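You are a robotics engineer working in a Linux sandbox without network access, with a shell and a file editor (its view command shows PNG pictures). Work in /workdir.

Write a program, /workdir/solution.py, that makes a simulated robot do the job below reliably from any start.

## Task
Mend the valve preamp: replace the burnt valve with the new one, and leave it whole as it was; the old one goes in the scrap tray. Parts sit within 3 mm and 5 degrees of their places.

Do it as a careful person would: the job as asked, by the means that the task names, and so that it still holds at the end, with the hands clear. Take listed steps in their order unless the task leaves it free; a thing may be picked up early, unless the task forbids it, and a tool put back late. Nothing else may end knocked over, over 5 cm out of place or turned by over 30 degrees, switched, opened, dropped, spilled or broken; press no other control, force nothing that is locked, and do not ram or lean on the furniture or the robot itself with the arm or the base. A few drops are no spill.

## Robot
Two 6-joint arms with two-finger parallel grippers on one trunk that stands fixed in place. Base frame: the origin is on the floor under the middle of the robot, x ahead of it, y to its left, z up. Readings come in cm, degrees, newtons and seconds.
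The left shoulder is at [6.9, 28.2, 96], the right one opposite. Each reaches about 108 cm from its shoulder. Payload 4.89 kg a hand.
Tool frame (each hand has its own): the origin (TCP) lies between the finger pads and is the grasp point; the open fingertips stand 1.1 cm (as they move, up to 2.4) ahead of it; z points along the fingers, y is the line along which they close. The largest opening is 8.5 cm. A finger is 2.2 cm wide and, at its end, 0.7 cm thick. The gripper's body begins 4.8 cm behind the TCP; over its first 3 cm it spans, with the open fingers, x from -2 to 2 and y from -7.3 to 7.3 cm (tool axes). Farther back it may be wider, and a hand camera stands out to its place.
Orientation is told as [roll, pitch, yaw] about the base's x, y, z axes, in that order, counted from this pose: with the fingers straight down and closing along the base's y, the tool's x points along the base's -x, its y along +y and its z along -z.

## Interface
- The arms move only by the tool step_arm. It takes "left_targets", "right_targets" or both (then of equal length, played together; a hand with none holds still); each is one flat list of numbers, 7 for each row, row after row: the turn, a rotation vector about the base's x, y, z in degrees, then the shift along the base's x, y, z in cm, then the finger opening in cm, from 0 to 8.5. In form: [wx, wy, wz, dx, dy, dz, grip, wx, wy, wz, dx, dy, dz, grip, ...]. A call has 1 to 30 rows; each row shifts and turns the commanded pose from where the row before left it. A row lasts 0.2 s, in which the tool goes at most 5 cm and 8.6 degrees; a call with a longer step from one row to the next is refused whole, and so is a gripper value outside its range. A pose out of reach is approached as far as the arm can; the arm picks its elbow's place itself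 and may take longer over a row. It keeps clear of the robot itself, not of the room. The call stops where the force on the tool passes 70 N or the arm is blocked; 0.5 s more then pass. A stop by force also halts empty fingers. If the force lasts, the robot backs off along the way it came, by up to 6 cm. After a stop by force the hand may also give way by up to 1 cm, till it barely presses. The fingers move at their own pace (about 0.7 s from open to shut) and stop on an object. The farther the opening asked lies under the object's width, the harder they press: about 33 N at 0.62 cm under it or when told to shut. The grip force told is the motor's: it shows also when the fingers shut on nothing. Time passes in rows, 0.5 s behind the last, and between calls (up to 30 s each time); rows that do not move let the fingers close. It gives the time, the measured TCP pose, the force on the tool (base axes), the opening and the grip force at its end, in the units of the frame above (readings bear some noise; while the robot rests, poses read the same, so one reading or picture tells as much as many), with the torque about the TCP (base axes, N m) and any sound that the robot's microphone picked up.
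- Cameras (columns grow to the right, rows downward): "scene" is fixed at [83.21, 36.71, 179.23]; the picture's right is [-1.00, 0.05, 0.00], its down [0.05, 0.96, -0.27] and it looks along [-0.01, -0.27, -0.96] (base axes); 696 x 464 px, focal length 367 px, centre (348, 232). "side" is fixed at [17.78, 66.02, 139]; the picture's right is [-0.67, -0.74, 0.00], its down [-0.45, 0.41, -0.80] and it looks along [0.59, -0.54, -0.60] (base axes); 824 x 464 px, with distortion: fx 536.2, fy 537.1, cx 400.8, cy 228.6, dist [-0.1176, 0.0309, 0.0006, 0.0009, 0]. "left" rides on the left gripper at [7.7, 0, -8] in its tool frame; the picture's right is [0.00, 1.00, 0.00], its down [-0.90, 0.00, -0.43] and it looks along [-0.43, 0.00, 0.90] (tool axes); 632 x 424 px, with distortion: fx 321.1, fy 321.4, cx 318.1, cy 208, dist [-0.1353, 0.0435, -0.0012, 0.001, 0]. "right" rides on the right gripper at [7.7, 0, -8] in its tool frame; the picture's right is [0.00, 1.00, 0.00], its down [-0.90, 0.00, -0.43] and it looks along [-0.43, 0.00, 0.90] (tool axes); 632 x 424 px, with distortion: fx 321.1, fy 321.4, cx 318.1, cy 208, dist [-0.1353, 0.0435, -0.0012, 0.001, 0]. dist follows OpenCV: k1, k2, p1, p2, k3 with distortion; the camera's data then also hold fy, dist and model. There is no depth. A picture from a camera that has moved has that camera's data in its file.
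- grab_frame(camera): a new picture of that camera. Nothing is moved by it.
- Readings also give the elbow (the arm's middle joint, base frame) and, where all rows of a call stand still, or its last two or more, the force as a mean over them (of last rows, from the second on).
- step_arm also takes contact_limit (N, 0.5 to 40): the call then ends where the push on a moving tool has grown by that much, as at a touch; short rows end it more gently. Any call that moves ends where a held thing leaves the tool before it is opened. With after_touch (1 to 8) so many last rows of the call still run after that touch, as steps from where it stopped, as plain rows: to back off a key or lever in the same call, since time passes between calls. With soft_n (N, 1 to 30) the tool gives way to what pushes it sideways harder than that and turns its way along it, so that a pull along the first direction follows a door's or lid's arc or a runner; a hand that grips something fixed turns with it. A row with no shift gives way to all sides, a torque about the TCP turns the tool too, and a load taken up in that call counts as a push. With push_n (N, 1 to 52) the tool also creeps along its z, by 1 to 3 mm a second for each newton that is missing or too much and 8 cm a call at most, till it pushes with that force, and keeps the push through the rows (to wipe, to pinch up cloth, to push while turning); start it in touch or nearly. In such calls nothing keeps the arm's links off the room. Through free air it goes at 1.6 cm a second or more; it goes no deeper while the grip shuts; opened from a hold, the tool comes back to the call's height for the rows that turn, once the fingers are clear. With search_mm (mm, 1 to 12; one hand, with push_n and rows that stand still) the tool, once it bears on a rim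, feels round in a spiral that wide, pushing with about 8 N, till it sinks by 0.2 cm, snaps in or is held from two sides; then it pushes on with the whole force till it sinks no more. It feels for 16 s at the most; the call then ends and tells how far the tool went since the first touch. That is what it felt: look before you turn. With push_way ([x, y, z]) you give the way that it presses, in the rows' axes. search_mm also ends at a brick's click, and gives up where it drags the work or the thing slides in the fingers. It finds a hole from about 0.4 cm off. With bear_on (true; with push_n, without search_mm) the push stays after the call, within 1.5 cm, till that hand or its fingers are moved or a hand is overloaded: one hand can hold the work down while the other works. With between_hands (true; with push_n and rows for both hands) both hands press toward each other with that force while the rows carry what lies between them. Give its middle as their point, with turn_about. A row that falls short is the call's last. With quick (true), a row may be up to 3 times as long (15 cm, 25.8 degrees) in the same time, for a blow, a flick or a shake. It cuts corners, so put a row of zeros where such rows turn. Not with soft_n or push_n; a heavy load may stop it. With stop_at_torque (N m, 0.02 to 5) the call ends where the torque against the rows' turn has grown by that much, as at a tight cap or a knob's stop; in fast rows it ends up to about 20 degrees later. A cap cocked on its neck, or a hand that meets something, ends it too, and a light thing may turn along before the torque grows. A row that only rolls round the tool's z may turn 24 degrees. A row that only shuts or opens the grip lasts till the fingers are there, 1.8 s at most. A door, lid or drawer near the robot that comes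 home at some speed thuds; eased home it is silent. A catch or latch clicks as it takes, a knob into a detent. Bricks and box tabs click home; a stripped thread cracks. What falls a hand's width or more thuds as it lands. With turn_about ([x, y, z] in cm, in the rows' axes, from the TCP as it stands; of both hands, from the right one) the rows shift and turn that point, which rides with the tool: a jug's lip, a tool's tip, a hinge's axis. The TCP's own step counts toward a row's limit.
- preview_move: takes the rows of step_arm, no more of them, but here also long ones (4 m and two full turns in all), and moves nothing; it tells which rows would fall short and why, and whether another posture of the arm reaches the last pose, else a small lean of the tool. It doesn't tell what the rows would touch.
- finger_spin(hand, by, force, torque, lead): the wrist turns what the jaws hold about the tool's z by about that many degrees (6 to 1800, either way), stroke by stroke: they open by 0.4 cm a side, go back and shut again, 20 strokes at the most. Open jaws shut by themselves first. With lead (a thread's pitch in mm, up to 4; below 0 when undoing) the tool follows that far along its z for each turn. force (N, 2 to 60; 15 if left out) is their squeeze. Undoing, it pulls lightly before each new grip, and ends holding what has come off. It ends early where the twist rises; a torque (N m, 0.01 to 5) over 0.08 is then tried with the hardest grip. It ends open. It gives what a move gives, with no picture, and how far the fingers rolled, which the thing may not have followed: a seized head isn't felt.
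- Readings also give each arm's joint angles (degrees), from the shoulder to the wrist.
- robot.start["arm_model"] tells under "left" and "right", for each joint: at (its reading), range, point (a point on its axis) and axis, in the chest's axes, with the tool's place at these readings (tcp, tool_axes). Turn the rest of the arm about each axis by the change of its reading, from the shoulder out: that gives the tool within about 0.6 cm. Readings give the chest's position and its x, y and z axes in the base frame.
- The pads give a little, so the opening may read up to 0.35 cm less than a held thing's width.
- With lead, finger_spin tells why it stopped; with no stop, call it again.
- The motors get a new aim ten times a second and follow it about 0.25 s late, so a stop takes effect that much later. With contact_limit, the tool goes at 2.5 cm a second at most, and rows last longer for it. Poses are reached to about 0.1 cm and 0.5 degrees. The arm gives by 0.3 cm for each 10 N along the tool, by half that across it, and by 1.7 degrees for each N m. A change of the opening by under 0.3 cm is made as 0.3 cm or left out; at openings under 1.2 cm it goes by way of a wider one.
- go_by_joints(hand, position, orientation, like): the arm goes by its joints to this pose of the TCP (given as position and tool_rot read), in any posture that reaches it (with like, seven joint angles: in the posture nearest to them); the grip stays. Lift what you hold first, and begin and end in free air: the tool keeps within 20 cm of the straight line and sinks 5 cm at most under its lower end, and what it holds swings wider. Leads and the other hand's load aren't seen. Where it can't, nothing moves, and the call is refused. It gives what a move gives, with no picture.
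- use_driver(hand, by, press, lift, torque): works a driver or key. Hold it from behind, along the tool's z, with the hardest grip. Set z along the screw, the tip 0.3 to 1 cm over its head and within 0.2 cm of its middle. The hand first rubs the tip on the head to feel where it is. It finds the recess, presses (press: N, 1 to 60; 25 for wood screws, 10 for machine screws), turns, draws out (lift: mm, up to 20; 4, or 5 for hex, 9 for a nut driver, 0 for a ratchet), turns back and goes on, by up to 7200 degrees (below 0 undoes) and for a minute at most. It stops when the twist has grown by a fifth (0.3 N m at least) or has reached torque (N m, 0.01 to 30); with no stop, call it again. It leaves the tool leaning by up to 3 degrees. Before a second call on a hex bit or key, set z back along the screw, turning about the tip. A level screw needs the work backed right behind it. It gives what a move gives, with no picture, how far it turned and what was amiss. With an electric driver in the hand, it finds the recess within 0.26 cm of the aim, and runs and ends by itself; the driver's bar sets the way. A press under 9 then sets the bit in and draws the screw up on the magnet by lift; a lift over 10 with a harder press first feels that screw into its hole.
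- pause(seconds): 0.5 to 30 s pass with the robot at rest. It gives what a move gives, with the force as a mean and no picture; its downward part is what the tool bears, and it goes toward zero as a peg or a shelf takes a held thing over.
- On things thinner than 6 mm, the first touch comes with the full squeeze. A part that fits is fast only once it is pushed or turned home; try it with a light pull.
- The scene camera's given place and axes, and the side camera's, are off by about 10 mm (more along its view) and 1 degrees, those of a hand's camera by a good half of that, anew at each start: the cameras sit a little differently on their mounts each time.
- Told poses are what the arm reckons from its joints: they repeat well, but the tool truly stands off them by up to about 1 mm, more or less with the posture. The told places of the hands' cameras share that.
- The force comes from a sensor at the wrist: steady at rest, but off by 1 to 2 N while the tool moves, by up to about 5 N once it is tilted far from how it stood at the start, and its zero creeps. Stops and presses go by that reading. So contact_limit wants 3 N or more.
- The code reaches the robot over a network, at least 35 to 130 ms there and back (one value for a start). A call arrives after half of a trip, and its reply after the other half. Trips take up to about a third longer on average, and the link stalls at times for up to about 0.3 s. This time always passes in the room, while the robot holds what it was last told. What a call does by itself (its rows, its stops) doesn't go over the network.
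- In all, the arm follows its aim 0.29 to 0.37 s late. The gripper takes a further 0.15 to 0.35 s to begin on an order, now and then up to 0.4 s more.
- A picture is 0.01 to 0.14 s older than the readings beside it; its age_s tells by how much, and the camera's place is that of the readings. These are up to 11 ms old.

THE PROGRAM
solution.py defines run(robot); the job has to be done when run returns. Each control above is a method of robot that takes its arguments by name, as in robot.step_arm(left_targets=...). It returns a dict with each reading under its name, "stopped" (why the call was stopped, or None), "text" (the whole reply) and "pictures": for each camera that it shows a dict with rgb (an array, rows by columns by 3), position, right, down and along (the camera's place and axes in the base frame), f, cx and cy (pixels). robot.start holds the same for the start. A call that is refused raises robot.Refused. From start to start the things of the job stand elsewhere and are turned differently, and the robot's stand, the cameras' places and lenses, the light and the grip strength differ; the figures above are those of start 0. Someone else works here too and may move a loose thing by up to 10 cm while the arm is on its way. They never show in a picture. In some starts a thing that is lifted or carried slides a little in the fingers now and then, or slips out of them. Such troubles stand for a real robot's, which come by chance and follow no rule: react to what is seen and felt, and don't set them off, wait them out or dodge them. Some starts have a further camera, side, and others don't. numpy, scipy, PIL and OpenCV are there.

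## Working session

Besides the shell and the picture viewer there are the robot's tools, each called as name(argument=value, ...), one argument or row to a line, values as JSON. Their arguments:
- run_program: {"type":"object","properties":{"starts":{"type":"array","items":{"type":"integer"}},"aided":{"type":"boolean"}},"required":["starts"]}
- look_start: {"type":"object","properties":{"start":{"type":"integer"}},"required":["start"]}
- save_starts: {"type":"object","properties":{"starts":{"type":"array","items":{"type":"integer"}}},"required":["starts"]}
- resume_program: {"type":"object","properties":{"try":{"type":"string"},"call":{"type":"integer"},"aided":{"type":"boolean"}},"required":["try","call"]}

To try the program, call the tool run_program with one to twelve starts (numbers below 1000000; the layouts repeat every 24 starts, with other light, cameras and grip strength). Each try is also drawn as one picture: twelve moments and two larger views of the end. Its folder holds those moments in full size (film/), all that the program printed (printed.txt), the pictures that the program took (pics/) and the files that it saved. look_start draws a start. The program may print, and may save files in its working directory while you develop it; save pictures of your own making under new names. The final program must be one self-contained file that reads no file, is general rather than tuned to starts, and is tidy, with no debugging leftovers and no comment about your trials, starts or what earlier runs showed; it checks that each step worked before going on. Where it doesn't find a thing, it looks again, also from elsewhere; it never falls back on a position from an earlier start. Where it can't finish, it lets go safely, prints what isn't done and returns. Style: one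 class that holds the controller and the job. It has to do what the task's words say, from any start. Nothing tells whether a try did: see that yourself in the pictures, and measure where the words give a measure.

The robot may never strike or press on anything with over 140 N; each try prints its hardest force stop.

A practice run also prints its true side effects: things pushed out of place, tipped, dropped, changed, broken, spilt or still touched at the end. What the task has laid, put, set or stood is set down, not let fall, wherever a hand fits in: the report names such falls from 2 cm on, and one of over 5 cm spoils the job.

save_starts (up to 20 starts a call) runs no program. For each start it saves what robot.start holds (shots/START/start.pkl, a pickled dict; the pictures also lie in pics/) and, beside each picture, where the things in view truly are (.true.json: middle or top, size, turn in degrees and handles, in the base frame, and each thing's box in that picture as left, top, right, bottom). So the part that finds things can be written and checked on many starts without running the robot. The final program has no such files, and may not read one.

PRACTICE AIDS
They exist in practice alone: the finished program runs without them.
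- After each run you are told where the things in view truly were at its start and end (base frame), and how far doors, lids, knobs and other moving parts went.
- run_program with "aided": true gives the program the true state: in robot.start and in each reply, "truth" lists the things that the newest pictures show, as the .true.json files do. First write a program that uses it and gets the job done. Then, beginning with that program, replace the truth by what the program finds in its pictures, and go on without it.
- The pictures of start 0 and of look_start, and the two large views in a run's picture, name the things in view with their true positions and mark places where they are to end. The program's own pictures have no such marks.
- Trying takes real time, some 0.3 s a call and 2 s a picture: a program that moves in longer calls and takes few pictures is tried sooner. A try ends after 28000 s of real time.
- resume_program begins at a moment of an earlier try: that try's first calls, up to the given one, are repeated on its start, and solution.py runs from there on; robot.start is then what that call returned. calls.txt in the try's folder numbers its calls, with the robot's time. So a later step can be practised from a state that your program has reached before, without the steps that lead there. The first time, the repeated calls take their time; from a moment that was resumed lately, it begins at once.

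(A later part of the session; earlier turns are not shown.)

```bash
cd /workdir && cat src/20_cam.py src/25_fit.py src/30_survey.py src/35_map.py
```

```text
    # ------------------------------------------------------------------ pictures

    def snap(self, camera):
        self.take_in(self.robot.pause(seconds=0.6))
        picture = self.robot.grab_frame(camera=camera)["pictures"][camera]
        return self.view_of(camera, picture)

    def view_of(self, camera, picture):
        axes = np.stack([picture["right"], picture["down"], picture["along"]], -1)
        told = frame(picture["position"], Rotation.from_matrix(axes).as_matrix())
        return SimpleNamespace(
            camera=camera, rgb=np.asarray(picture["rgb"], np.float32), told=told,
            focal=np.array([picture["f"], picture.get("fy", picture["f"])]),
            middle=np.array([picture["cx"], picture["cy"]]) - 0.5,
            dist=np.array(picture.get("dist", np.zeros(5)), float),
            tool=told @ np.linalg.inv(CAMERA) if camera in HANDS else None,
            opening=self.width(camera) if camera in HANDS else None)

    def eye(self, view):
        return nudged(view.told, self.mount[view.camera])

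    def project(self, view, points, eye=None):
        """Pixels of points; those behind or far beside the camera land outside the picture."""
        eye = self.eye(view) if eye is None else eye
        local = (points - eye[:3, 3]) @ eye[:3, :3]
        x, y = np.moveaxis(np.clip(local[..., :2] / np.maximum(local[..., 2:], 1e-3), -2, 2), -1, 0)
        k1, k2, p1, p2, _ = view.dist
        r2 = x * x + y * y
        scale = 1 + k1 * r2 + k2 * r2 * r2
        return view.middle + view.focal * np.stack([x * scale + 2 * p1 * x * y + p2 * (r2 + 2 * x * x),
                                                    y * scale + 2 * p2 * x * y + p1 * (r2 + 2 * y * y)], -1)

    @staticmethod
    def sample(image, pixels):
        """An image's values at pixels of any shape; nothing (zero) outside it."""
        flat = pixels.reshape(-1, 2).astype(np.float32)
        padded = np.resize(flat, (-(-len(flat) // 512), 512, 2))
        values = cv2.remap(image, padded, None, cv2.INTER_LINEAR).reshape((-1,) + image.shape[2:])
        return values[:len(flat)].reshape(pixels.shape[:-1] + image.shape[2:])

    @staticmethod
    def ground(middle, reach, step, height):
        """A square grid of points at one height."""
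        ticks = np.arange(-reach, reach + step / 2, step)
        return np.stack(np.meshgrid(middle[0] + ticks, middle[1] + ticks, [height], indexing="ij"), -1)[:, :, 0]

    def viewpoint(self, hand, target, distance, sight, spin=None):
        """A free tool pose from which the hand's camera sees the target, about along the line of sight."""
        leans = [np.eye(3)] + [turn(turn(Z, way) @ X, tilt) for tilt, way in
                               product(range(10, 70, 10), range(0, 360, 30))]
        axes = (np.array(leans)[:, None] @ turn(Z, np.arange(0, 360, 15)) @ TOOL_DOWN).reshape(-1, 3, 3)
        rays = axes @ unit([-0.36, 0, 0.93])
        poses = frame(target - distance * rays - axes @ CAMERA[:3, 3], axes)
        joints, room = self.joints_for(hand, poses)
        wish = self.joints_for(hand, self.tool(hand))[0][5] if spin is None else spin
        cost = (angle_between(rays, sight) + 0.15 * angle_between(axes[..., 2], -Z)
                + (0.06 if spin is None else 0.4) * np.abs(joints[:, 5] - wish))
        order = [i for i in np.argsort(cost) if room[i] > 3]
        for first in range(0, len(order), 50):
            batch = poses[order[first:first + 50]]
            free = self.clearance(hand, batch, self.width(hand), load=self.load(hand)) > 2
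            if free.any():
                return batch[np.argmax(free)]
        return None

    def look(self, hand, target, distance, sight=-Z, spin=None):
        for extra in (0, 4, 9, 15):
            pose = self.viewpoint(hand, np.asarray(target), distance + extra, sight, spin)
            if pose is not None:
                self.travel(hand, pose)
                return self.snap(hand)
        raise RuntimeError(f"the {hand} hand has no view of {np.round(target)}")

    # ------------------------------------------------------------------ finding the preamp

    def spot_preamp(self, view):
        """The preamp's rough pose from one picture, by its cool-coloured deck and three bright rings."""
        step, red, blue = 0.5, view.rgb[..., 0], view.rgb[..., 2]
        cool = np.clip((np.log((blue + 8) / (red + 8)) + 0.26) / 0.22, 0, 1)
        bright = np.log(view.rgb.mean(axis=2) + 8)
        deck_grid = self.ground((70, 0), 70, step, self.desk + DECK[2])
        deck = self.sample(cool, self.project(view, deck_grid))
        tops = self.sample(bright, self.project(view, deck_grid + SHIELD[2] * Z))
        tops = np.clip(tops - cv2.GaussianBlur(tops, (0, 0), 5), -0.5, 0.5)
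        patch, best = self.ground((0, 0), 17, step, 0)[..., :2], (-np.inf, None)
        for yaw in range(-180, 180, 4):
            local = patch @ turn(Z, yaw)[:2, :2]
            outside = np.max(np.abs(local) - DECK[:2] / 2, axis=-1)
            rim, around = (outside < 0) & (outside > -1.6), (outside > 1.5) & (outside < 4)
            apart = np.min(np.linalg.norm(local[:, :, None] - SOCKETS[:, :2], axis=-1), axis=-1)
            ring, between = (apart > 0.7) & (apart < 1.5), (apart > 1.9) & (apart < 2.7)
            score = (cv2.filter2D(deck, -1, rim / rim.sum() - around / around.sum())
                     + ndimage.maximum_filter(cv2.filter2D(tops, -1, ring / ring.sum() - between / between.sum()), 3))
            if score.max() > best[0]:
                cell = np.unravel_index(np.argmax(score), score.shape)
                best = score.max(), frame(deck_grid[cell] - DECK[2] * Z, turn(Z, yaw))
        return best

    # ------------------------------------------------------------------ matching outlines

    def uncovered(self, view):
        """The pixels that the camera's own fingers and palm leave free."""
        free = np.zeros(view.rgb.shape[:2], np.uint8)
        free[3:-3, 3:-3] = 1
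        if view.tool is not None:
            tip, pad = self.fingertip(view.opening), view.opening / 2
            for side, block in product((-1, 1), (((-1.1, 1.1), (pad, pad + 1.4), (tip, tip - 4)),
                                                 ((-2, 2.1), (pad - 0.1, pad + 3.4), (tip - 3.9, tip - 6.5)),
                                                 ((-2, 2.1), (0, pad + 1), (-4.6, -7)))):
                corners = carry(view.tool, np.array(list(product(*block))) * (1, side, 1))
                cv2.fillConvexPoly(free, cv2.convexHull(self.project(view, corners).round().astype(np.int32)), 0)
        return cv2.erode(free, np.ones((3, 3))).astype(np.float32)

    def in_sight(self, view, points, solids=()):
        seen = self.sample(self.uncovered(view), self.project(view, points)) > 0.99
        for solid in solids:
            seen[seen] = ~hides(solid, points[seen], self.eye(view)[:3, 3])
        return seen

    @staticmethod
    def tones(rgb):
        """Brightness and hue on a scale where grain is even; a change of hue counts for more."""
        root = np.sqrt(rgb + 4)
        grey = root.mean(axis=-1, keepdims=True)
        return np.concatenate([grey, 1.7 * (root - grey)], axis=-1)

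    def edge_field(self, view, blur):
        """For each pixel the direction of its edge, as a vector of twice the angle and a length up to one."""
        tone = cv2.GaussianBlur(self.tones(view.rgb), (0, 0), 0.9) * np.float32([1, 0.6, 0.6, 0.6])
        dx, dy = (cv2.Sobel(tone, -1, *order) / 8 for order in ((1, 0), (0, 1)))
        field = np.dstack([np.sum(dx * dx - dy * dy, axis=-1), np.sum(2 * dx * dy, axis=-1)])
        field *= (self.uncovered(view) / (np.sum(dx * dx + dy * dy, axis=-1) + 0.05))[..., None]
        return cv2.GaussianBlur(field, (0, 0), blur)

    def scores(self, views, part, poses, slack):
        """How well the part's outline runs along the pictures' edges at each pose, give or take slack cm."""
        points = (part.outline[:, :3] + part.outline[:, 9:] * part.outline[:, 6:9]).T.astype(np.float32)
        along = part.outline[:, 3:6].T.astype(np.float32)
        total, count = np.zeros(len(poses)), np.zeros(len(poses))
        for view in views:
            eye, middles = self.eye(view), carry(poses, [part.size[2] / 2 * Z])[:, 0]
            seen = np.flatnonzero(self.in_sight(view, middles))
            if len(seen) == 0:
                continue
            scale = view.focal[0] / np.median(np.linalg.norm(middles[seen] - eye[:3, 3], axis=1))
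            field = self.edge_field(view, max(0.5, slack * scale))
            for chunk in np.array_split(seen, 1 + len(seen) // 800):
                local = np.linalg.inv(eye) @ (facing(poses[chunk], eye[:3, 3]) if part.round else poses[chunk])
                axes, origin = (local[:, :3, i].astype(np.float32).swapaxes(0, 1) for i in (slice(3), slice(3, 4)))
                (x, y, z), (u, v, w) = axes @ points + origin, axes @ along
                x, y = x / z, y / z
                u, v, spread = u - x * w, v - y * w, np.minimum(x * x + y * y, 4)
                spread = 1 + spread * (float(view.dist[0]) + float(view.dist[1]) * spread)
                columns, rows = (float(f) * spread * at + float(c) for f, at, c in zip(view.focal, (x, y), view.middle))
                found = cv2.remap(field, columns, rows, cv2.INTER_LINEAR)
                total[chunk] += np.mean((found[..., 0] * (v * v - u * u) - found[..., 1] * 2 * u * v)
                                        / (u * u + v * v + 1e-6), axis=1)
            count[seen] += 1
        return total / np.maximum(count, len(views) / 2)

    def contour(self, view, outline, pose):
        """Where an outline's points lie for this camera, and their directions."""
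        points = carry(pose, outline[:, :3])
        along, outward = outline[:, 3:6] @ pose[:3, :3].T, outline[:, 6:9] @ pose[:3, :3].T
        across = unit(np.cross(along, points - self.eye(view)[:3, 3]))
        across *= np.where(np.sum(across * outward, axis=1) < 0, -1, 1)[:, None]
        return points + outline[:, 9:] * across, along

    def finger_outline(self, opening):
        """The light side faces of both fingers, in the tool frame."""
        tip, pad = self.fingertip(opening), opening / 2
        lines = [((y, -0.5), (y, -3.4)) for y in (0.1, 0.62)] + [((0.2, z), (0.52, z)) for z in (-0.27, -3.69)]
        return np.vstack([edge(*((1.1, side * (pad + y), tip + z) for y, z in line), step=0.08 + 0.3 * (i < 2))
                          for side in (-1, 1) for i, line in enumerate(lines)])

    def best_slide(self, view, pixels, normal, slide):
        """The shift in the picture that lays most of an outline on edges."""
        tone = cv2.GaussianBlur(self.tones(view.rgb), (0, 0), 1.2)
        shifts = self.ground((0, 0), slide, max(1.0, slide / 20), 0)[..., :2].reshape(-1, 1, 2)
        change = self.sample(tone, pixels + shifts + 1.5 * normal) - self.sample(tone, pixels + shifts - 1.5 * normal)
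        return shifts[np.argmax(np.minimum(np.linalg.norm(change, axis=-1), 1.0).sum(axis=1))]

    def match_edges(self, view, points, along, slide, reach):
        """For each point: the nearest strong edge across its line, that line's normal, the edge's weight."""
        pixels = self.project(view, points)
        ahead = unit(self.project(view, points + 0.01 * along) - pixels)
        normal = ahead[:, ::-1] * (1, -1)
        if slide:
            pixels = pixels + self.best_slide(view, pixels, normal, slide)
        steps = np.arange(-reach - 1, reach + 1.01, 0.5)
        comb = (pixels[:, None, None] + steps[:, None, None] * normal[:, None, None]
                + np.arange(-2, 3)[:, None] * ahead[:, None, None])
        tone = self.tones(self.sample(view.rgb, comb).mean(axis=2))
        strength, steps = np.linalg.norm(tone[:, 2:] - tone[:, :-2], axis=-1), steps[1:-1]
        peaks = (strength[:, 1:-1] >= strength[:, :-2]) & (strength[:, 1:-1] >= strength[:, 2:])
        merit = peaks * np.sqrt(strength[:, 1:-1]) * np.exp(-0.5 * (steps[1:-1] / (0.8 * reach)) ** 2)
        best, row = np.argmax(merit, axis=1) + 1, np.arange(len(points))
        before, at, after = (strength[row, best + i] for i in (-1, 0, 1))
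        offset = steps[best] + 0.25 * (after - before) / np.maximum(2 * at - before - after, 1e-6)
        weight = np.clip((at - 0.12) / 0.5, 0, 1) * peaks.any(axis=1)
        return pixels + np.clip(offset, -reach, reach)[:, None] * normal, normal, weight

    def fit(self, views, thing, pose, free, rounds, solids=(), calibrate=(), axes=np.eye(3)):
        """Move a thing, and the named cameras on their mounts, till its outline lies on edges in the views.

        free tells how far it may be off along and about the axes. Each round tells how many pixels
        the whole outline may slide, and how far each point then looks for its edge.
        Gives the pose and the share of the outline that found an edge."""
        free, pivot = np.asarray(free, float), frame(carry(pose, thing.size[2] / 2 * Z), axes)
        loose, within, change, share = np.flatnonzero(free), np.linalg.inv(pivot) @ pose, np.zeros(6), 0.0
        for slide, reach in rounds:
            matches = []
            for view in views:
                points, along = self.contour(view, thing.outline, facing(pose, self.eye(view)[:3, 3]) if thing.round else pose)
                seen = self.in_sight(view, points, solids)
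                if seen.any():
                    matches.append((view, True, carry(np.linalg.inv(pose), points[seen]),
                                    *self.match_edges(view, points[seen], along[seen], slide, reach)))
                if view.camera in calibrate and view.tool is not None:
                    points, along = self.contour(view, self.finger_outline(view.opening), view.tool)
                    matches.append((view, False, points, *self.match_edges(view, points, along, slide, reach)))
            if not matches:
                return pose, 0.0

            def misfit(values):
                change[loose] = values[:len(loose)]
                self.mount.update(zip(calibrate, values[len(loose):].reshape(-1, 6).copy()))
                moved = nudged(pivot, change) @ within
                return np.concatenate(
                    [weight * np.sum((self.project(view, carry(moved, at) if moves else at) - found) * normal, axis=1)
                     for view, moves, at, found, normal, weight in matches]
                    + [0.3 * change[loose] / free[loose]] + [0.3 * self.mount[camera] for camera in calibrate])

            guess = np.concatenate([change[loose]] + [self.mount[camera] for camera in calibrate])
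            result = least_squares(misfit, guess, loss="cauchy", f_scale=0.15 + 0.15 * reach + 0.1 * slide, max_nfev=15)
            weights = np.concatenate([match[-1] for match in matches])
            errors = np.abs(misfit(result.x)[:len(weights)])
            share = np.mean((weights > 0.3) & (errors < weights))
            pose = nudged(pivot, change) @ within
        return pose, share

    # ------------------------------------------------------------------ the survey

    def survey(self):
        """Look at the preamp and the desk round it from several sides with each hand."""
        for hand in HANDS:
            out = unit((self.amp[:3, 3] - self.arms[hand].base) * (1, 1, 0))
            aside = np.cross(out, Z) * self.arms[hand].sense
            middle = carry(self.amp, (0, 0, DECK[2]))
            for shift, sight, spin in ((6 * aside - 3 * out, 0.9 * out, 0), (3 * aside, 0.3 * out + 0.4 * aside, -80),
                                       (8 * aside + 3 * out, 0.3 * out, 0), (6 * aside, 0.2 * out - 0.4 * aside, 80),
                                       (5 * aside, 0 * out, 160)):
                self.views.append(self.look(hand, middle + shift, 36, sight - Z, spin * self.arms[hand].sense))

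    def calibrate(self):
        """Measure the preamp's pose, and how the hands' cameras sit, from its edges and the fingers'."""
        sharp = SimpleNamespace(outline=preamp_outline(SOCKETS), size=DECK, round=False)
        rough = SimpleNamespace(outline=np.vstack([sharp.outline, rectangle(SOCKETS[1] + CAGE[2] * Z, CAGE)]),
                                size=DECK, round=False)
        for thing, rounds in ((rough, ((56, 6),)), (rough, ((24, 5), (10, 4))), (sharp, ((4, 3), (0, 2), (0, 1.5)))):
            hiding = preamp_solids(self.amp) + [box(self.amp @ frame(SOCKETS[1]), CAGE - (0, 0, 1.3))]
            self.amp, share = self.fit(self.views, thing, self.amp, (2, 2, 1, 0, 0, 3), rounds, hiding, HANDS)
        self.desk = self.amp[2, 3]
        return share

    def find_preamp(self):
        """Spot the preamp in the scene camera's picture, then measure it with the hands' cameras."""
        view = self.view_of("scene", self.robot.start["pictures"]["scene"])
        for _ in range(3):
            self.amp, self.views = self.spot_preamp(view)[1], []
            self.survey()
            if self.calibrate() > 0.8 or self.calibrate() > 0.7:
                self.fixed = preamp_solids(self.amp)
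                self.give_seat(self.cage, SOCKETS[1])
                return
            self.mount = {camera: np.zeros(6) for camera in self.mount}
            self.desk = USUAL_DESK_HEIGHT
            for hand in HANDS:
                self.stand_aside(hand)
            view = self.snap("scene")
        raise RuntimeError("the preamp was not found")

    def give_seat(self, part, place):
        part.seat, part.seated = frame(place), True
        part.pose = self.amp @ part.seat

    def check_preamp(self, view):
        """Measure the preamp anew from where the hand stands, which takes out the arm's own small errors."""
        shielded = [at for i, at in enumerate(SOCKETS) if i != self.socket or self.shield.seated]
        thing = SimpleNamespace(outline=preamp_outline(shielded), size=DECK, round=False)
        hiding = self.solids([self.cage] if self.cage.seated else [])
        if self.cage.seated:
            hiding.append(box(self.cage.pose, CAGE - (0, 0, 1.3)))
        if self.hold is not None:
            hiding.append(self.shape(self.hold.part, view.tool @ np.linalg.inv(self.hold.pose)))
        pose, share = self.fit([view], thing, self.amp, (0.3, 0.3, 0, 0, 0, 0.3), ((0, 4), (0, 2.5), (0, 2)), hiding)
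        if share > 0.5:
            self.amp = pose
            for part in self.parts:
                if part.seated:
                    part.pose = pose @ part.seat
        return share

    def find_burnt(self):
        """The burnt valve shows a brown top through its shield, the sound ones a silver top."""
        tops = carry(self.amp, SOCKETS + (VALVE_SEAT + 5.7) * Z)
        spots = tops[:, None] + np.vstack([arc(0 * Z, radius, 16)[:, :3] for radius in (0.15, 0.3, 0.45)])
        brown = np.zeros(len(SOCKETS))
        for distance in (28, 22, 34):
            view = self.look(self.nearer(tops[1]), tops[1], distance)
            self.check_preamp(view)
            red, _, blue = np.moveaxis(self.sample(view.rgb, self.project(view, spots)), -1, 0)
            brown += np.median(np.log((red + 6) / (blue + 6)), axis=1)
            if np.diff(np.sort(brown))[-1] > 0.2:
                self.socket = int(np.argmax(brown))
                self.fixed = preamp_solids(self.amp, self.socket)
                self.give_seat(self.shield, SOCKETS[self.socket])
                self.give_seat(self.burnt, SOCKETS[self.socket] + VALVE_SEAT * Z)
                self.new.seat = self.burnt.seat
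                return
        raise RuntimeError("no valve looks burnt")

    def nearer(self, point):
        if self.hold is not None:
            return self.hold.hand
        return min(HANDS, key=lambda hand: np.linalg.norm(self.arms[hand].base - point))

    # ------------------------------------------------------------------ the map of the desk

    def tint(self, view):
        """For each pixel, how far its brightness and its hue are from those of the desk's top."""
        logs = np.log(cv2.medianBlur(cv2.GaussianBlur(view.rgb, (0, 0), 0.8), 5) + 6)
        around = self.ground(self.amp[:3, 3], 45, 0.7, self.desk).reshape(-1, 3)
        around = around[self.in_sight(view, around, self.solids())]
        if self.map is None:
            around = around[np.argsort(distance_to(box(self.amp, DECK), around))[:1500]]
        else:
            around = around[self.look_up(self.map.bare, around) > 0.99]
        change = logs - np.median(self.sample(logs, self.project(view, np.vstack([around, self.amp[:3, 3]]))), axis=0)
        grey = change.mean(axis=-1)
        return np.dstack([grey, np.linalg.norm(change - grey[..., None], axis=-1)])

    def look_up(self, layer, points):
        return self.sample(layer, (points[..., 1::-1] - self.map.cells[0, 0, 1::-1]) / MAP_STEP)

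    def draw_map(self):
        """Mark where the survey saw the desk's top bare, and carve out what may stand on the rest."""
        self.map = None
        cells = self.ground(self.amp[:3, 3], 48, MAP_STEP, self.desk)
        seen = np.array([self.in_sight(view, cells, self.solids()) for view in self.views])
        tints = np.array([self.sample(self.tint(view), self.project(view, cells)) for view in self.views])
        like = seen & (tints[..., 1] < 0.055) & (tints[..., 0] < 0.4) & (tints[..., 0] > -0.55)
        bare = ndimage.binary_opening(like.sum(axis=0) >= np.maximum(0.55 * seen.sum(axis=0), 2), np.ones((5, 5)))
        labels = ndimage.label(bare)[0]
        sizes = np.bincount(labels.ravel()) * MAP_STEP ** 2
        bare &= np.isin(labels, labels[(distance_to(box(self.amp, DECK), cells) < 6) & (sizes[labels] > 40)])
        if not bare.any():
            raise RuntimeError("the desk's top cannot be made out")
        back = cells @ self.amp[:3, 0]
        counts, bins = np.histogram(back[bare], np.arange(back.min(), back.max(), 0.6))
        front = bins[np.argmax(counts > 0.4 * counts.max())]
        self.map = SimpleNamespace(
            cells=cells, bare=np.float32(bare & (back > front + 0.5)), through=np.zeros((len(MAP_LEVELS) - 1,) + bare.shape, bool),
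            empty=(back < front + 0.5) | (distance_to(box(self.amp, DECK), cells) < 0.8))
        self.carve(self.views)

    def carve(self, views):
        """Clear the space through which the views see the desk's top."""
        grid = self.map
        top = cv2.dilate(grid.bare, np.ones((13, 13)))
        for view in views:
            grey, hue = np.moveaxis(self.tint(view), -1, 0)
            other = cv2.morphologyEx(np.uint8((hue > 0.11) | (grey > 0.5) | (grey < -0.9)), cv2.MORPH_OPEN, np.ones((2, 2)))
            clear = 1 - cv2.morphologyEx(np.float32(other), cv2.MORPH_CLOSE, np.ones((7, 7)))
            eye = self.eye(view)[:3, 3]
            for through, level in zip(grid.through, MAP_LEVELS):
                doubtful = ~through & ~grid.empty
                points = grid.cells[doubtful] + level * Z
                behind = eye + (points - eye) * (eye[2] - self.desk) / max(eye[2] - self.desk - level, 0.1)
                seen = self.sample(clear, self.project(view, points)) * self.look_up(top, behind) > 0.5
                seen[seen] = self.in_sight(view, behind[seen], self.solids())
                through[doubtful] = seen
        height = np.append(0, MAP_LEVELS[1:])[np.cumprod(~grid.through, axis=0).sum(axis=0)]
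        grid.height = np.maximum(height, TALLEST * ndimage.binary_closing(height > 15, np.ones((15, 15))))
        self.update_map()

    def update_map(self):
        """Leave the parts to their own shapes, and tell for each level how far off the nearest thing is."""
        grid = self.map
        for part in self.parts:
            if part.pose is not None:
                middle = carry(part.pose, part.size[2] / 2 * Z)
                grid.empty |= distance_to(self.shape(part), grid.cells + (middle[2] - self.desk) * Z) < (0.25 if part.round else 0.7)
        grid.height = grid.height * ~grid.empty
        grid.apart = [MAP_STEP * (cv2.distanceTransform(np.uint8(grid.height < level), cv2.DIST_L2, 5).clip(0.5, 200) - 0.5)
                      for level in MAP_LEVELS[1:]]

    def clutter_distance(self, points):
        """Distance of points from what the map shows; before there is one, from all that might be."""
        high = points[..., 2] - self.desk
        if self.map is None:
            return high - TALLEST
        gap = np.full(high.shape, np.inf)
        for apart, level in zip(self.map.apart, MAP_LEVELS[1:]):
            gap = np.minimum(gap, np.hypot(self.look_up(apart, points), np.maximum(high - level, 0)))
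        return gap
```

```bash
cd /workdir && cat src/40_find.py src/50_plan.py src/60_hand.py
```

```text
    # ------------------------------------------------------------------ finding the parts

    def support(self, spots):
        """Spots on the desk, raised to the deck or the tray's floor where these lie over them."""
        level = np.where(distance_to(box(self.amp, DECK), spots + Z) < 0, DECK[2], 0.0)
        if self.tray.pose is not None:
            level[distance_to(self.shape(self.tray), spots + Z) < 0] = TRAY_FLOOR
        return spots + level[..., None] * Z

    @staticmethod
    def resting(part, spots, headings, lying):
        """Poses of a part that stands or lies with its middle over each spot, turned each way."""
        axes = turn(Z, np.asarray(headings, float)) @ (turn(Y, 90) if lying else np.eye(3))
        foot = part.size[0] / 2 * Z - part.size[2] / 2 * axes[..., 2] if lying else 0 * axes[..., 2]
        return frame(spots[:, None] + foot, axes).reshape(-1, 4, 4)

    @staticmethod
    def middle(part, pose=None):
        pose = part.pose if pose is None else pose
        return pose[..., :3, 3] + part.size[2] / 2 * pose[..., :3, 2]

    def sharpen(self, views, part, pose, spans, step, twist, axes=np.eye(3)):
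        """The best pose, and its score, on a grid that spans so far along and about the axes."""
        ticks = [size * np.arange(-(span // size), span // size + 1) for span, size in zip(spans, [step] * 3 + [twist] * 3)]
        changes, pivot = np.array(list(product(*ticks))), frame(self.middle(part, pose), axes)
        moves = frame(changes[:, :3], Rotation.from_rotvec(changes[:, 3:], degrees=True).as_matrix())
        poses = pivot @ moves @ np.linalg.inv(pivot) @ pose
        scores = self.scores(views, part, poses, 0.4 * step)
        return poses[np.argmax(scores)], scores.max()

    def candidates(self, views, part, poses, count):
        """The likeliest few of the poses, each at a place of its own and made more exact."""
        scores, found = self.scores(views, part, poses, 0.2), []
        for _ in range(count):
            best = poses[np.argmax(scores)]
            scores[np.linalg.norm(self.middle(part, poses) - self.middle(part, best), axis=1) < 2] = -1
            found.append(self.sharpen(views, part, best, (0.5, 0.5, 0, 0, 0, 9), 0.15, 3))
        return sorted(found, key=lambda entry: -entry[1])

    def red_patch(self, views):
        """The tray's likely pose: it is the widest red patch on the desk."""
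        cells = self.map.cells[::2, ::2]
        seen = np.array([self.in_sight(view, cells + Z) for view in views])
        red, green, _ = np.moveaxis([self.sample(view.rgb, self.project(view, cells + Z)) for view in views], -1, 0)
        share = np.sum(seen * (red > 1.8 * green + 10), axis=0) / np.maximum(seen.sum(axis=0), len(views) / 3)
        share = ndimage.uniform_filter(share, 15)
        spots = self.ground(cells[np.unravel_index(np.argmax(share), share.shape)], 2.5, 0.5, self.desk)
        poses = self.resting(self.tray, spots.reshape(-1, 3), range(0, 180, 6), False)
        return self.candidates(views, self.tray, poses, 1)

    def pale_bars(self, views, count):
        """Poses at which a valve may lie: where the views show a pale bar with a bright end on the desk."""
        cells = self.map.cells + VALVE[0] / 2 * Z
        seen = np.array([self.in_sight(view, cells, self.solids([self.new])) for view in views])
        grey, hue = np.moveaxis([self.sample(self.tint(view), self.project(view, cells)) for view in views], -1, 0)
        pale = np.sum(seen * np.clip(grey / 0.8, 0, 1) * np.clip(2.4 - 10 * hue, 0, 1), axis=0) / np.maximum(seen.sum(axis=0), 1)
        patch, headings, scores = self.ground((0, 0), 4.5, MAP_STEP, 0), range(0, 360, 10), []
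        for way in headings:
            along, across, _ = np.moveaxis(patch @ turn(Z, way), -1, 0)
            apart = np.hypot(np.maximum(np.abs(along) - 2, 0), across)
            dome, body, around = (cv2.filter2D(pale, -1, area / area.sum()) for area in (
                np.hypot(along - 1.9, across) < 0.8, (np.abs(across) < 0.55) & (np.abs(along + 1) < 1.8), np.abs(apart - 1.7) < 0.4))
            scores.append(np.minimum(dome - 1.5 * around, 2.5 * (body - around)) + 0.5 * (dome - 1.5 * around))
        best = np.max(scores, axis=0) * (ndimage.uniform_filter(self.map.bare, 27) > 0.2) * (ndimage.maximum_filter(self.map.height, 17) < 13)
        best -= 0.05 * np.maximum(distance_to(box(self.amp, DECK), cells) - 18, 0)
        found = []
        for _ in range(count):
            cell = np.unravel_index(np.argmax(best), best.shape)
            pose = self.resting(self.new, self.map.cells[cell][None], [headings[np.argmax(scores, axis=0)[cell]]], True)[0]
            pose, score = self.sharpen(views, self.new, pose, (0.65, 0.65, 0, 0, 0, 16), 0.15, 4)
            found.append((pose, best[cell] + 2 * score))
            best[np.linalg.norm(cells - cells[cell], axis=-1) < 4] = -1
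        return sorted(found, key=lambda entry: -entry[1])

    def outlines_near(self, views, part, reach):
        """Likely poses of a part that has fallen or been moved, within reach of where it last was."""
        spots = self.support(self.ground(self.middle(part, part.last), reach, 0.5, self.desk).reshape(-1, 3))
        spots = spots[np.min([distance_to(solid, spots + 1.1 * Z) for solid in self.solids()], axis=0) > 0.3]
        ways = [0] if part.round else heading(part.last[:3, 0]) + np.arange(-84, 85, 6)
        poses = [self.resting(part, spots, ways, False)]
        if part.round:
            poses.append(self.resting(part, spots, range(0, 360, 15), True))
        if part.seat is not None:
            poses.append(shifted(self.amp @ part.seat, np.arange(0, 2, 0.3)[:, None] * Z))
        return self.candidates(views, part, np.concatenate(poses), 3)

    def guesses(self, views, part, reach):
        found = self.red_patch(views) if part is self.tray else self.pale_bars(views, 3) if part is self.new else []
        if part.last is not None and part is not self.tray:
            near = self.outlines_near(views, part, reach)
            found = near[:1] + found[:2] + near[1:]
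        return [pose for pose, _ in found]

    def measure(self, views, part, pose):
        """A part's pose from close views, its score, and whether it rests askew."""
        hiding, rounds = self.solids([part]), ((0, 4), (0, 2.5), (0, 2))
        swing = 8 if not part.round else 180 if abs(pose[2, 2]) < 0.7 else 0
        pose, _ = self.sharpen(views, part, pose, (1.5, 1.5, 0, 0, 0, swing), 0.375, 8)
        free, score = self.sharpen(views, part, shifted(pose, 0.4 * Z), (0.4, 0.4, 0.61, 12, 12, 6), 0.2, 6)
        free, _ = self.fit(views, part, free, (0.5, 0.5, 0.5, 8, 8, 0 if part.round else 8), rounds, hiding, axes=free[:3, :3])
        lying, middle = abs(free[2, 2]) < 0.7, self.middle(part, free)
        spot = self.support(np.array([[*middle[:2], self.desk]]))
        level = self.resting(part, spot, [heading(free[:3, 2 if lying else 0])], lying)[0]
        if angle_between(level[:3, 2], free[:3, 2]) > 7 or abs(self.middle(part, level)[2] - middle[2]) > 0.5:
            return free, score, True
        return self.fit(views, part, level, (0.5, 0.5, 0, 0, 0, 8 * bool(swing)), rounds, hiding)[0], score, False

    def examine(self, part, pose):
        """Look closely, from two sides, whether the part is at a guessed pose; note it if so."""
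        middle = self.middle(part, pose)
        hand = self.nearer(middle)
        way = pose[:3, 2] if abs(pose[2, 2]) < 0.7 else np.cross(middle - self.arms[hand].base, Z)
        part.pose = pose
        try:
            views = [self.look(hand, middle, 11 + part.size.max(), side * unit(way * (1, 1, 0)) - Z) for side in (0.45, -0.45)]
        finally:
            part.pose = None
        pose, score, askew = self.measure(views, part, pose)
        if score > MATCH:
            part.pose, part.askew, part.seated = pose, askew, False
            self.carve(views)
        return score > MATCH

    def find(self, part):
        """Find a part: in the survey if it was never seen, else round its last place, and then farther afield."""
        part.pose, part.seated = None, False
        if part.last is None and any(self.examine(part, pose) for pose in self.guesses(self.views, part, 0)):
            return
        middle = self.amp[:3, 3] if part.last is None else np.array([*self.middle(part, part.last)[:2], self.desk + 3])
        for reach, distance, way in ((12, 29, Y), (16, 34, X), (24, 42, Y)):
            views = [self.look(self.nearer(middle), middle, distance, side * way - Z) for side in (0.35, 0, -0.35)]
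            if any(self.examine(part, pose) for pose in self.guesses(views, part, reach)):
                return
        raise RuntimeError(f"the {part.name} was not found")

    def confirm(self, part, view):
        """Check in one more picture that a part is still at its pose, and take up a small difference."""
        if part.seated:
            self.check_preamp(view)
            return
        swing = 6 * (not part.round or abs(part.pose[2, 2]) < 0.7)
        pose, score = self.sharpen([view], part, part.pose, (1.5, 1.5, 0, 0, 0, swing), 0.12, 2)
        if score < 0.85 * MATCH:
            part.last, part.pose = part.pose, None
            raise RuntimeError(f"the {part.name} is not where it was")
        part.pose = self.fit([view], part, pose, (0.3, 0.3, 0, 0, 0, swing), ((0, 3), (0, 2)), self.solids([part]))[0]

    # ------------------------------------------------------------------ choosing grasps and places

    def grips(self, part):
        """Ways to hold a part: the tool's pose in its frame, the width held, the opening to come with, a cost."""
        radius, length, ways = part.size[0] / 2, part.size[2], []
        for tilt in (0, 10, 20, 30, 45, 60, 75, 90, 110, 130) if part.round else (0, 10, 20, 30):
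            # On a round part the pads reach past its axis as far as the desk allows when it lies.
            sine, cosine = np.sin(np.radians(tilt)), abs(np.cos(np.radians(tilt)))
            depth = (radius - 0.25 - 1.1 * cosine) / sine if part.round and tilt >= 30 else 0.0
            for side, spin, offset in product((1, -1) if tilt else (1,), (0,) if part.round else (90, 270),
                                              (0, 0.7, -0.8) if tilt >= 60 else (0,)):
                axes = turn(Z, spin) @ turn(Y, side * tilt) @ TOOL_DOWN
                point = (length / 2 + offset) * Z + (depth - self.fingertip(2 * radius)) * axes[:, 2]
                ways.append((frame(point, axes), 2 * radius, abs(offset) + tilt / 200))
        for side in (1, -1) if part.lies else ():
            axes = np.stack([side * Y, side * Z, X], -1)
            ways.append((frame(length / 2 * Z + (radius - 0.25 - self.fingertip(length)) * X, axes), length, 3.0))
        return [SimpleNamespace(part=part, pose=pose, width=width, opening=width + play,
                                cost=cost + extra + 2.5 * self.end_on(part, pose))
                for pose, width, cost in ways for play, extra in ((1.6, 0.0), (0.8, 1.6))]

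    @staticmethod
    def end_on(part, pose):
        """Whether the hand's camera would see no more than the dome of a valve that is held so."""
        return part.lies and angle_between((pose @ CAMERA)[:3, 3] - part.size[2] / 2 * Z, Z) < 30

    @staticmethod
    def spins(part, poses):
        """For each pose of a part, all that are the same to it."""
        if not part.round:
            return poses[:, None]
        return facing(poses, poses[:, :3, 3] + (0.01, 0, 1))[:, None] @ frame(axes=turn(Z, np.arange(0, 360, 15)))

    def easiest(self, hand, grip, poses, costs, rise, like=None):
        """The cheapest free tool pose that holds the part at one of the poses and can rise from there; its cost.

        With like, a tool pose that was chosen before, that one is kept if it still serves."""
        tools = self.spins(grip.part, poses) @ grip.pose
        tilt, slope = angle_between(tools[..., :3, 2], -Z), np.abs(angle_between(tools[..., :3, 1], Z) - 90)
        usable = (tilt < 80) & (slope < 25)
        tools, costs = tools[usable], (np.asarray(costs)[:, None] + (tilt / 45) ** 2 + slope / 8)[usable]
        joints, room = self.joints_for(hand, tools)
        room = np.minimum(room, self.joints_for(hand, shifted(tools, rise * Z))[1])
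        costs = costs + np.maximum(15 - room, 0) / 10 + np.abs(joints[:, 5]) / 400
        if like is not None:
            costs += 5 * np.abs(tools - like).max(axis=(1, 2))
        order = [i for i in np.argsort(costs) if room[i] > 0][:60]
        if order:
            gap = np.minimum(*(self.clearance(hand, tools[order], at, [grip.part]) for at in (grip.opening, grip.width)))
            costs = np.where(gap > 0.15, costs[order] + 2 * np.maximum(1 - gap, 0), np.inf)
            if np.isfinite(costs.min()):
                return costs.min(), tools[order][np.argmin(costs)]
        return np.inf, None

    def choose_grip(self, part, goals, costs, rise):
        """The hand and grip that take the part most easily from where it is to one of the goals, or None."""
        best, least = None, np.inf
        for hand, grip in product(HANDS, self.grips(part)):
            cost, take = self.easiest(hand, grip, part.pose[None], [grip.cost], max(HOVER, part.lift))
            if cost + np.min(costs) < least:
                cost += self.easiest(hand, grip, goals, costs, rise)[0]
                if cost < least:
                    best, least = SimpleNamespace(**vars(grip), hand=hand, take=take), cost
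        return best

    def parking(self, part):
        """Poses on bare desk, clear of the work, at which a part can be put by; and their costs."""
        cells = self.map.cells
        inland = MAP_STEP * cv2.distanceTransform(np.uint8(self.map.bare), cv2.DIST_L2, 5)
        room = np.float32(self.gaps(cells + Z, [part]))
        crowding = np.maximum(4 - inland, 0) + np.maximum(7 - room, 0) * 0.4
        for other in (self.new, self.tray):
            if other is not part and other.pose is not None and not other.seated:
                crowding += np.maximum(12 - distance_to(self.shape(other), cells + Z), 0) * (0.3 if other.round else 0.1)
        crowding = np.float32(np.where((inland > 1.9) & (room > 3.2), crowding, 1000))
        spots = cells[::3, ::3][crowding[::3, ::3] < 1000]
        ways = range(120, 241, 20) if part.lies else [0] if part.round else heading(self.amp[:3, 0]) + np.arange(0, 360, 15)
        poses = self.resting(part, spots, ways, part.lies)
        balls = self.body(part)
        costs = self.look_up(crowding, carry(poses, balls if part.lies else balls[balls[:, 2] < 1.1])).max(axis=1)
        costs = costs + 0.06 * np.linalg.norm(poses[:, :3, 3] - carry(self.amp, (-12, 0, 0)), axis=1)
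        order = np.argsort(costs)[:min(500, np.sum(costs < 100))]
        if len(order) == 0:
            raise RuntimeError(f"there is no room on the desk for the {part.name}")
        return poses[order], costs[order]

    def tray_places(self, part):
        """Poses in which a valve lies in the tray, and their costs."""
        spots = carry(self.tray.pose, self.ground((0, 0), 1.2, 1.2, TRAY_FLOOR).reshape(-1, 3))
        poses = self.resting(part, spots, heading(self.tray.pose[:3, 0]) + np.arange(0, 360, 15), True)
        ends = carry(np.linalg.inv(self.tray.pose) @ poses, self.body(part))[..., :2]
        margin = (TRAY[:2] / 2 - np.abs(ends)).min(axis=(1, 2))
        return poses[margin > 2.2], 0.5 * (3.5 - margin[margin > 2.2])

    def seat_place(self, part):
        return (self.amp @ part.seat)[None], np.zeros(1)

    # ------------------------------------------------------------------ handling

    def pick(self, grip):
        """Look once more, take hold of the part and lift it clear."""
        hand, part, planned = grip.hand, grip.part, grip.part.pose
        self.stand_aside(HANDS[hand == "left"])
        self.set_opening(hand, OPEN)
        self.travel(hand, shifted(grip.take, HOVER * Z))
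        self.confirm(part, self.snap(hand))
        take, rise = part.pose @ np.linalg.inv(planned) @ grip.take, part.lift if self.over_seat(part) else 3.0
        if np.linalg.norm(take[:3, 3] - grip.take[:3, 3]) > 0.6:
            raise RuntimeError("it has moved")
        self.set_opening(hand, grip.opening)
        self.follow(hand, [shifted(take, (HOVER - 1.5) * Z)])
        blocked = self.lower(hand, take[2, 3], 6) > take[2, 3] + 0.3
        if not blocked:
            self.follow(hand, [take])
            self.set_opening(hand, 0)
        part.last, part.pose, part.seated = part.pose, None, False
        if blocked or abs(self.width(hand) - grip.width) > 0.45:
            self.set_opening(hand, grip.opening)
            self.rise(hand, HOVER)
            raise RuntimeError("the fingers did not get round it")
        self.hold = grip
        self.rise(hand, 1.0, pace=0.5)
        self.rise(hand, rise - 1.0, pace=2.0)

    def over_seat(self, part):
        return np.linalg.norm(self.middle(part)[:2] - (self.amp @ part.seat)[:2, 3]) < 3

    def held_pose(self):
        return self.tool(self.hold.hand) @ np.linalg.inv(self.hold.pose)

    def lose_hold(self):
        self.hold.part.last, self.hold = self.held_pose(), None

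    def let_go(self, rise):
        """Open the fingers a little and rise off the part, which stays as it is."""
        grip = self.hold
        grip.part.pose = self.held_pose()
        self.lose_hold()
        self.set_opening(grip.hand, grip.opening)
        self.rise(grip.hand, rise, pace=2.0)

    def check_hold(self, view):
        """See whether the part has slid or tipped between the pads, and reckon with its new pose if so."""
        part, axes = self.hold.part, view.tool[:3, :3]
        expected = view.tool @ np.linalg.inv(self.hold.pose)
        kept = self.sharpen([view], part, expected, (0.3, 0, 0.3, 0, 4, 0), 0.1, 2, axes)[1]
        pose, score = self.sharpen([view], part, expected, (1.2, 0, 1.2, 0, 24, 0), 0.1, 2, axes)
        if score > max(kept + 0.1, 0.75 * MATCH) and not self.end_on(part, self.hold.pose):
            pose = self.fit([view], part, pose, (0.3, 0, 0.3, 0, 4, 0), ((0, 3), (0, 2)), axes=axes)[0]
            self.hold.pose = np.linalg.inv(pose) @ view.tool

    def place_for(self, places, rise, like=None):
        """The tool pose for the easiest of the places; a little over it if the fingers would touch first."""
        grip = self.hold
        poses, costs = places(grip.part)
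        for over in (0, 0.5, 1.0):
            give = self.easiest(grip.hand, grip, shifted(poses, over * Z), costs, rise, like)[1]
            if give is not None:
                return shifted(give, -over * Z)
        raise RuntimeError("it cannot be brought there as it is held")

    def bring_over(self, places, rise, check):
        """Carry the held part over the easiest of its places and look; the tool pose that puts it there."""
        hand, give = self.hold.hand, self.place_for(places, rise)
        for _ in range(3):
            self.travel(hand, shifted(give, rise * Z))
            view = self.snap(hand)
            self.check_hold(view)
            check(view)
            planned, give = give, self.place_for(places, rise, give)
            if np.linalg.norm(give[:3, 3] - planned[:3, 3]) < 0.5 and np.abs(give - planned)[:3, :3].max() < 0.03:
                self.follow(hand, [shifted(give, rise * Z)])
                return give
        raise RuntimeError("it does not keep still in the fingers")

    def put_down(self, places, check=lambda view: None):
        """Lower the held part till the desk or the tray bears it, and let go."""
        hand, part = self.hold.hand, self.hold.part
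        give = self.bring_over(places, 4.0, check)
        self.follow(hand, [shifted(give, 1.5 * Z)])
        if self.lower(hand, give[2, 3] - 1.0, 3.5) > give[2, 3] + 1.3:
            self.map.bare[np.linalg.norm(self.map.cells - self.middle(part, self.held_pose()), axis=-1) < 6] = 0
            self.rise(hand, 4.0)
            raise RuntimeError("something is in the way where it was to be put")
        planned = give @ np.linalg.inv(self.hold.pose)
        self.let_go(HOVER)
        part.pose, part.askew = planned, False

    def put_by(self, part):
        """Put the held part on bare desk and see that it stays there."""
        hand = self.hold.hand
        self.put_down(self.parking)
        self.set_opening(hand, OPEN)
        self.confirm(part, self.snap(hand))

    def put_in_tray(self, part):
        hand = self.hold.hand
        self.put_down(self.tray_places, self.check_tray)
        self.set_opening(hand, OPEN)
        self.confirm(part, self.snap(hand))

    def check_tray(self, view):
        try:
            self.confirm(self.tray, view)
        except RuntimeError:
            self.find(self.tray)

    def put_in_seat(self, part):
        """Lower the held part into its seat, feeling for the way in where it meets a rim, and push it home."""
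        hand, self.heard = self.hold.hand, ""
        give = self.bring_over(self.seat_place, part.lift, self.check_preamp)

        rest, felt, felt_at = give[2, 3] + part.loose, False, np.inf
        if part is self.new:
            # The pins go in by only half a centimetre, so the socket's rim is touched first, for its height.
            beside = shifted(give, 0.55 * give[:3, 1])
            self.follow(hand, [shifted(beside, 1.6 * Z)])
            rest = self.lower(hand, rest - 0.5, 4) - SOCKET_DEPTH
            self.follow(hand, [shifted(at, (rest + 1.0 - give[2, 3]) * Z) for at in (beside, give)])
        while True:
            proud = self.lower(hand, rest - 0.7, 5) - rest
            if proud < 0.2 or proud > felt_at - 1.2:
                break
            self.send(hand, [np.zeros(6)] * 2, push_n=10, search_mm=5, push_way=[0, 0, -1])
            felt, felt_at = "held from two sides" in self.reply["text"] or "snap" in self.heard, proud
        if proud > (1.0 if felt else 0.2):
            self.rise(hand, part.lift, pace=1.0)
            raise RuntimeError("it does not find its way in")
        offset = (self.tool(hand)[:3, 3] - give[:3, 3]) * (1, 1, 0)
        self.let_go(HOVER)
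        self.give_seat(part, part.seat[:3, 3])
        if "snap" not in self.heard:
            self.press(hand, part, offset)

    def press(self, hand, part, offset):
        """Push on the part's top with the fingertips, harder and harder, till it snaps home."""
        top = carry(part.pose, part.size[2] * Z) + offset
        tools = []
        for tilt, spin in product((0, 6, -6, 12, -12, 20, -20), range(0, 360, 15) if part.round else (90, 270)):
            axes = part.pose[:3, :3] @ turn(Z, spin) @ turn(Y, tilt) @ TOOL_DOWN
            lowest = -1.1 * np.sign(tilt and axes[2, 0]) * bool(part.press)
            tools.append(frame(top - axes @ (lowest, 0, self.fingertip(part.press)), axes))
        tools = np.array(tools)
        joints, room = self.joints_for(hand, shifted(tools, 2 * Z))
        free = (room > 0) & (self.clearance(hand, tools, part.press, [part, self.new]) > 0.5)
        if not free.any():
            raise RuntimeError("its top is out of reach")
        cost = angle_between(tools[:, :3, 2], -Z) + np.abs(joints[:, 5] - self.joints_for(hand, self.tool(hand))[0][5]) / 100
        touch = tools[np.argmin(np.where(free, cost, np.inf))]
        self.set_opening(hand, part.press)
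        self.travel(hand, shifted(touch, (part.loose + 1.5) * Z))
        idle = self.force(hand)[2]
        if -0.5 < self.lower(hand, touch[2, 3] - 0.7, 4) - touch[2, 3] < part.loose + 0.9:
            for _ in range(20):
                if "snap" in self.heard or self.force(hand)[2] - idle > HARDEST_PUSH:
                    break
                self.send(hand, [(0, 0, 0, 0, 0, -0.2)])
        self.follow(hand, [shifted(touch, 3 * Z)], pace=1.0)
        if "snap" not in self.heard:
            part.last, part.pose, part.seated = part.pose, None, False
            raise RuntimeError("it does not snap home")

    def move_part(self, part, places, finish, rise, arrived):
        """Take a part to one of its places. Where that goes wrong, find it again or take hold anew."""
        for _ in range(TRIES):
            try:
                if self.hold is not None:
                    self.put_by(part)
                if part.pose is None:
                    self.find(part)
                if arrived(part):
                    return
                direct = not (part.askew and part.lies and finish == self.put_in_seat)
                grip = self.choose_grip(part, *places(part), rise) if direct else None
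                if grip is not None:
                    self.pick(grip)
                    finish(part)
                    return
                grip = self.choose_grip(part, *self.parking(part), 4.0)
                if grip is None:
                    part.last, part.pose, part.seated = part.pose, None, False
                    raise RuntimeError("no hand can get at it")
                self.pick(grip)
                self.put_by(part)
            except RuntimeError as trouble:
                print(f"{part.name}: {trouble}")
        raise RuntimeError(f"the {part.name} could not be moved to its place")

    # ------------------------------------------------------------------ the job

    def look_round(self):
        self.find_preamp()
        self.draw_map()
        self.find(self.tray)
        self.find(self.new)

    def off_preamp(self, part):
        balls = carry(part.pose, self.body(part))
        return distance_to(box(self.amp, DECK + (0, 0, 20)), balls).min() > 2.5 and not self.in_tray(part)

    def in_tray(self, part):
        return distance_to(self.shape(self.tray), self.middle(part)) < 0

    def take_off(self, part):
        self.move_part(part, self.parking, self.put_by, 4.0, self.off_preamp)

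    def scrap(self, part):
        self.move_part(part, self.tray_places, self.put_in_tray, 4.0, self.in_tray)

    def put_on(self, part):
        self.move_part(part, self.seat_place, self.put_in_seat, part.lift, lambda part: part.seated)

    def run(self):
        steps = [("look at the work", self.look_round),
                 ("take off the cage", lambda: self.take_off(self.cage)),
                 ("find the burnt valve", self.find_burnt),
                 ("take off its shield", lambda: self.take_off(self.shield)),
                 ("put the burnt valve in the scrap tray", lambda: self.scrap(self.burnt)),
                 ("plug in the new valve", lambda: self.put_on(self.new)),
                 ("put the shield back", lambda: self.put_on(self.shield)),
                 ("put the cage back", lambda: self.put_on(self.cage))]
        try:
            while steps:
                steps[0][1]()
                steps.pop(0)
            print("The preamp is mended.")
        except (RuntimeError, self.robot.Refused) as trouble:
            print(f"Stopped, because {trouble}. Not done: {'; '.join(name for name, _ in steps)}.")
        self.clear_hands()

    def clear_hands(self):
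        """Set down what is still held, and take both arms out of the way."""
        with suppress(RuntimeError):
            if self.hold is not None:
                self.put_down(self.parking)
        with suppress(RuntimeError):
            if self.hold is not None:
                self.lower(self.hold.hand, self.desk, 3.5)
                self.let_go(HOVER)
        for hand in HANDS:
            with suppress(RuntimeError):
                self.stand_aside(hand)


def run(robot):
    ValveJob(robot).run()
```

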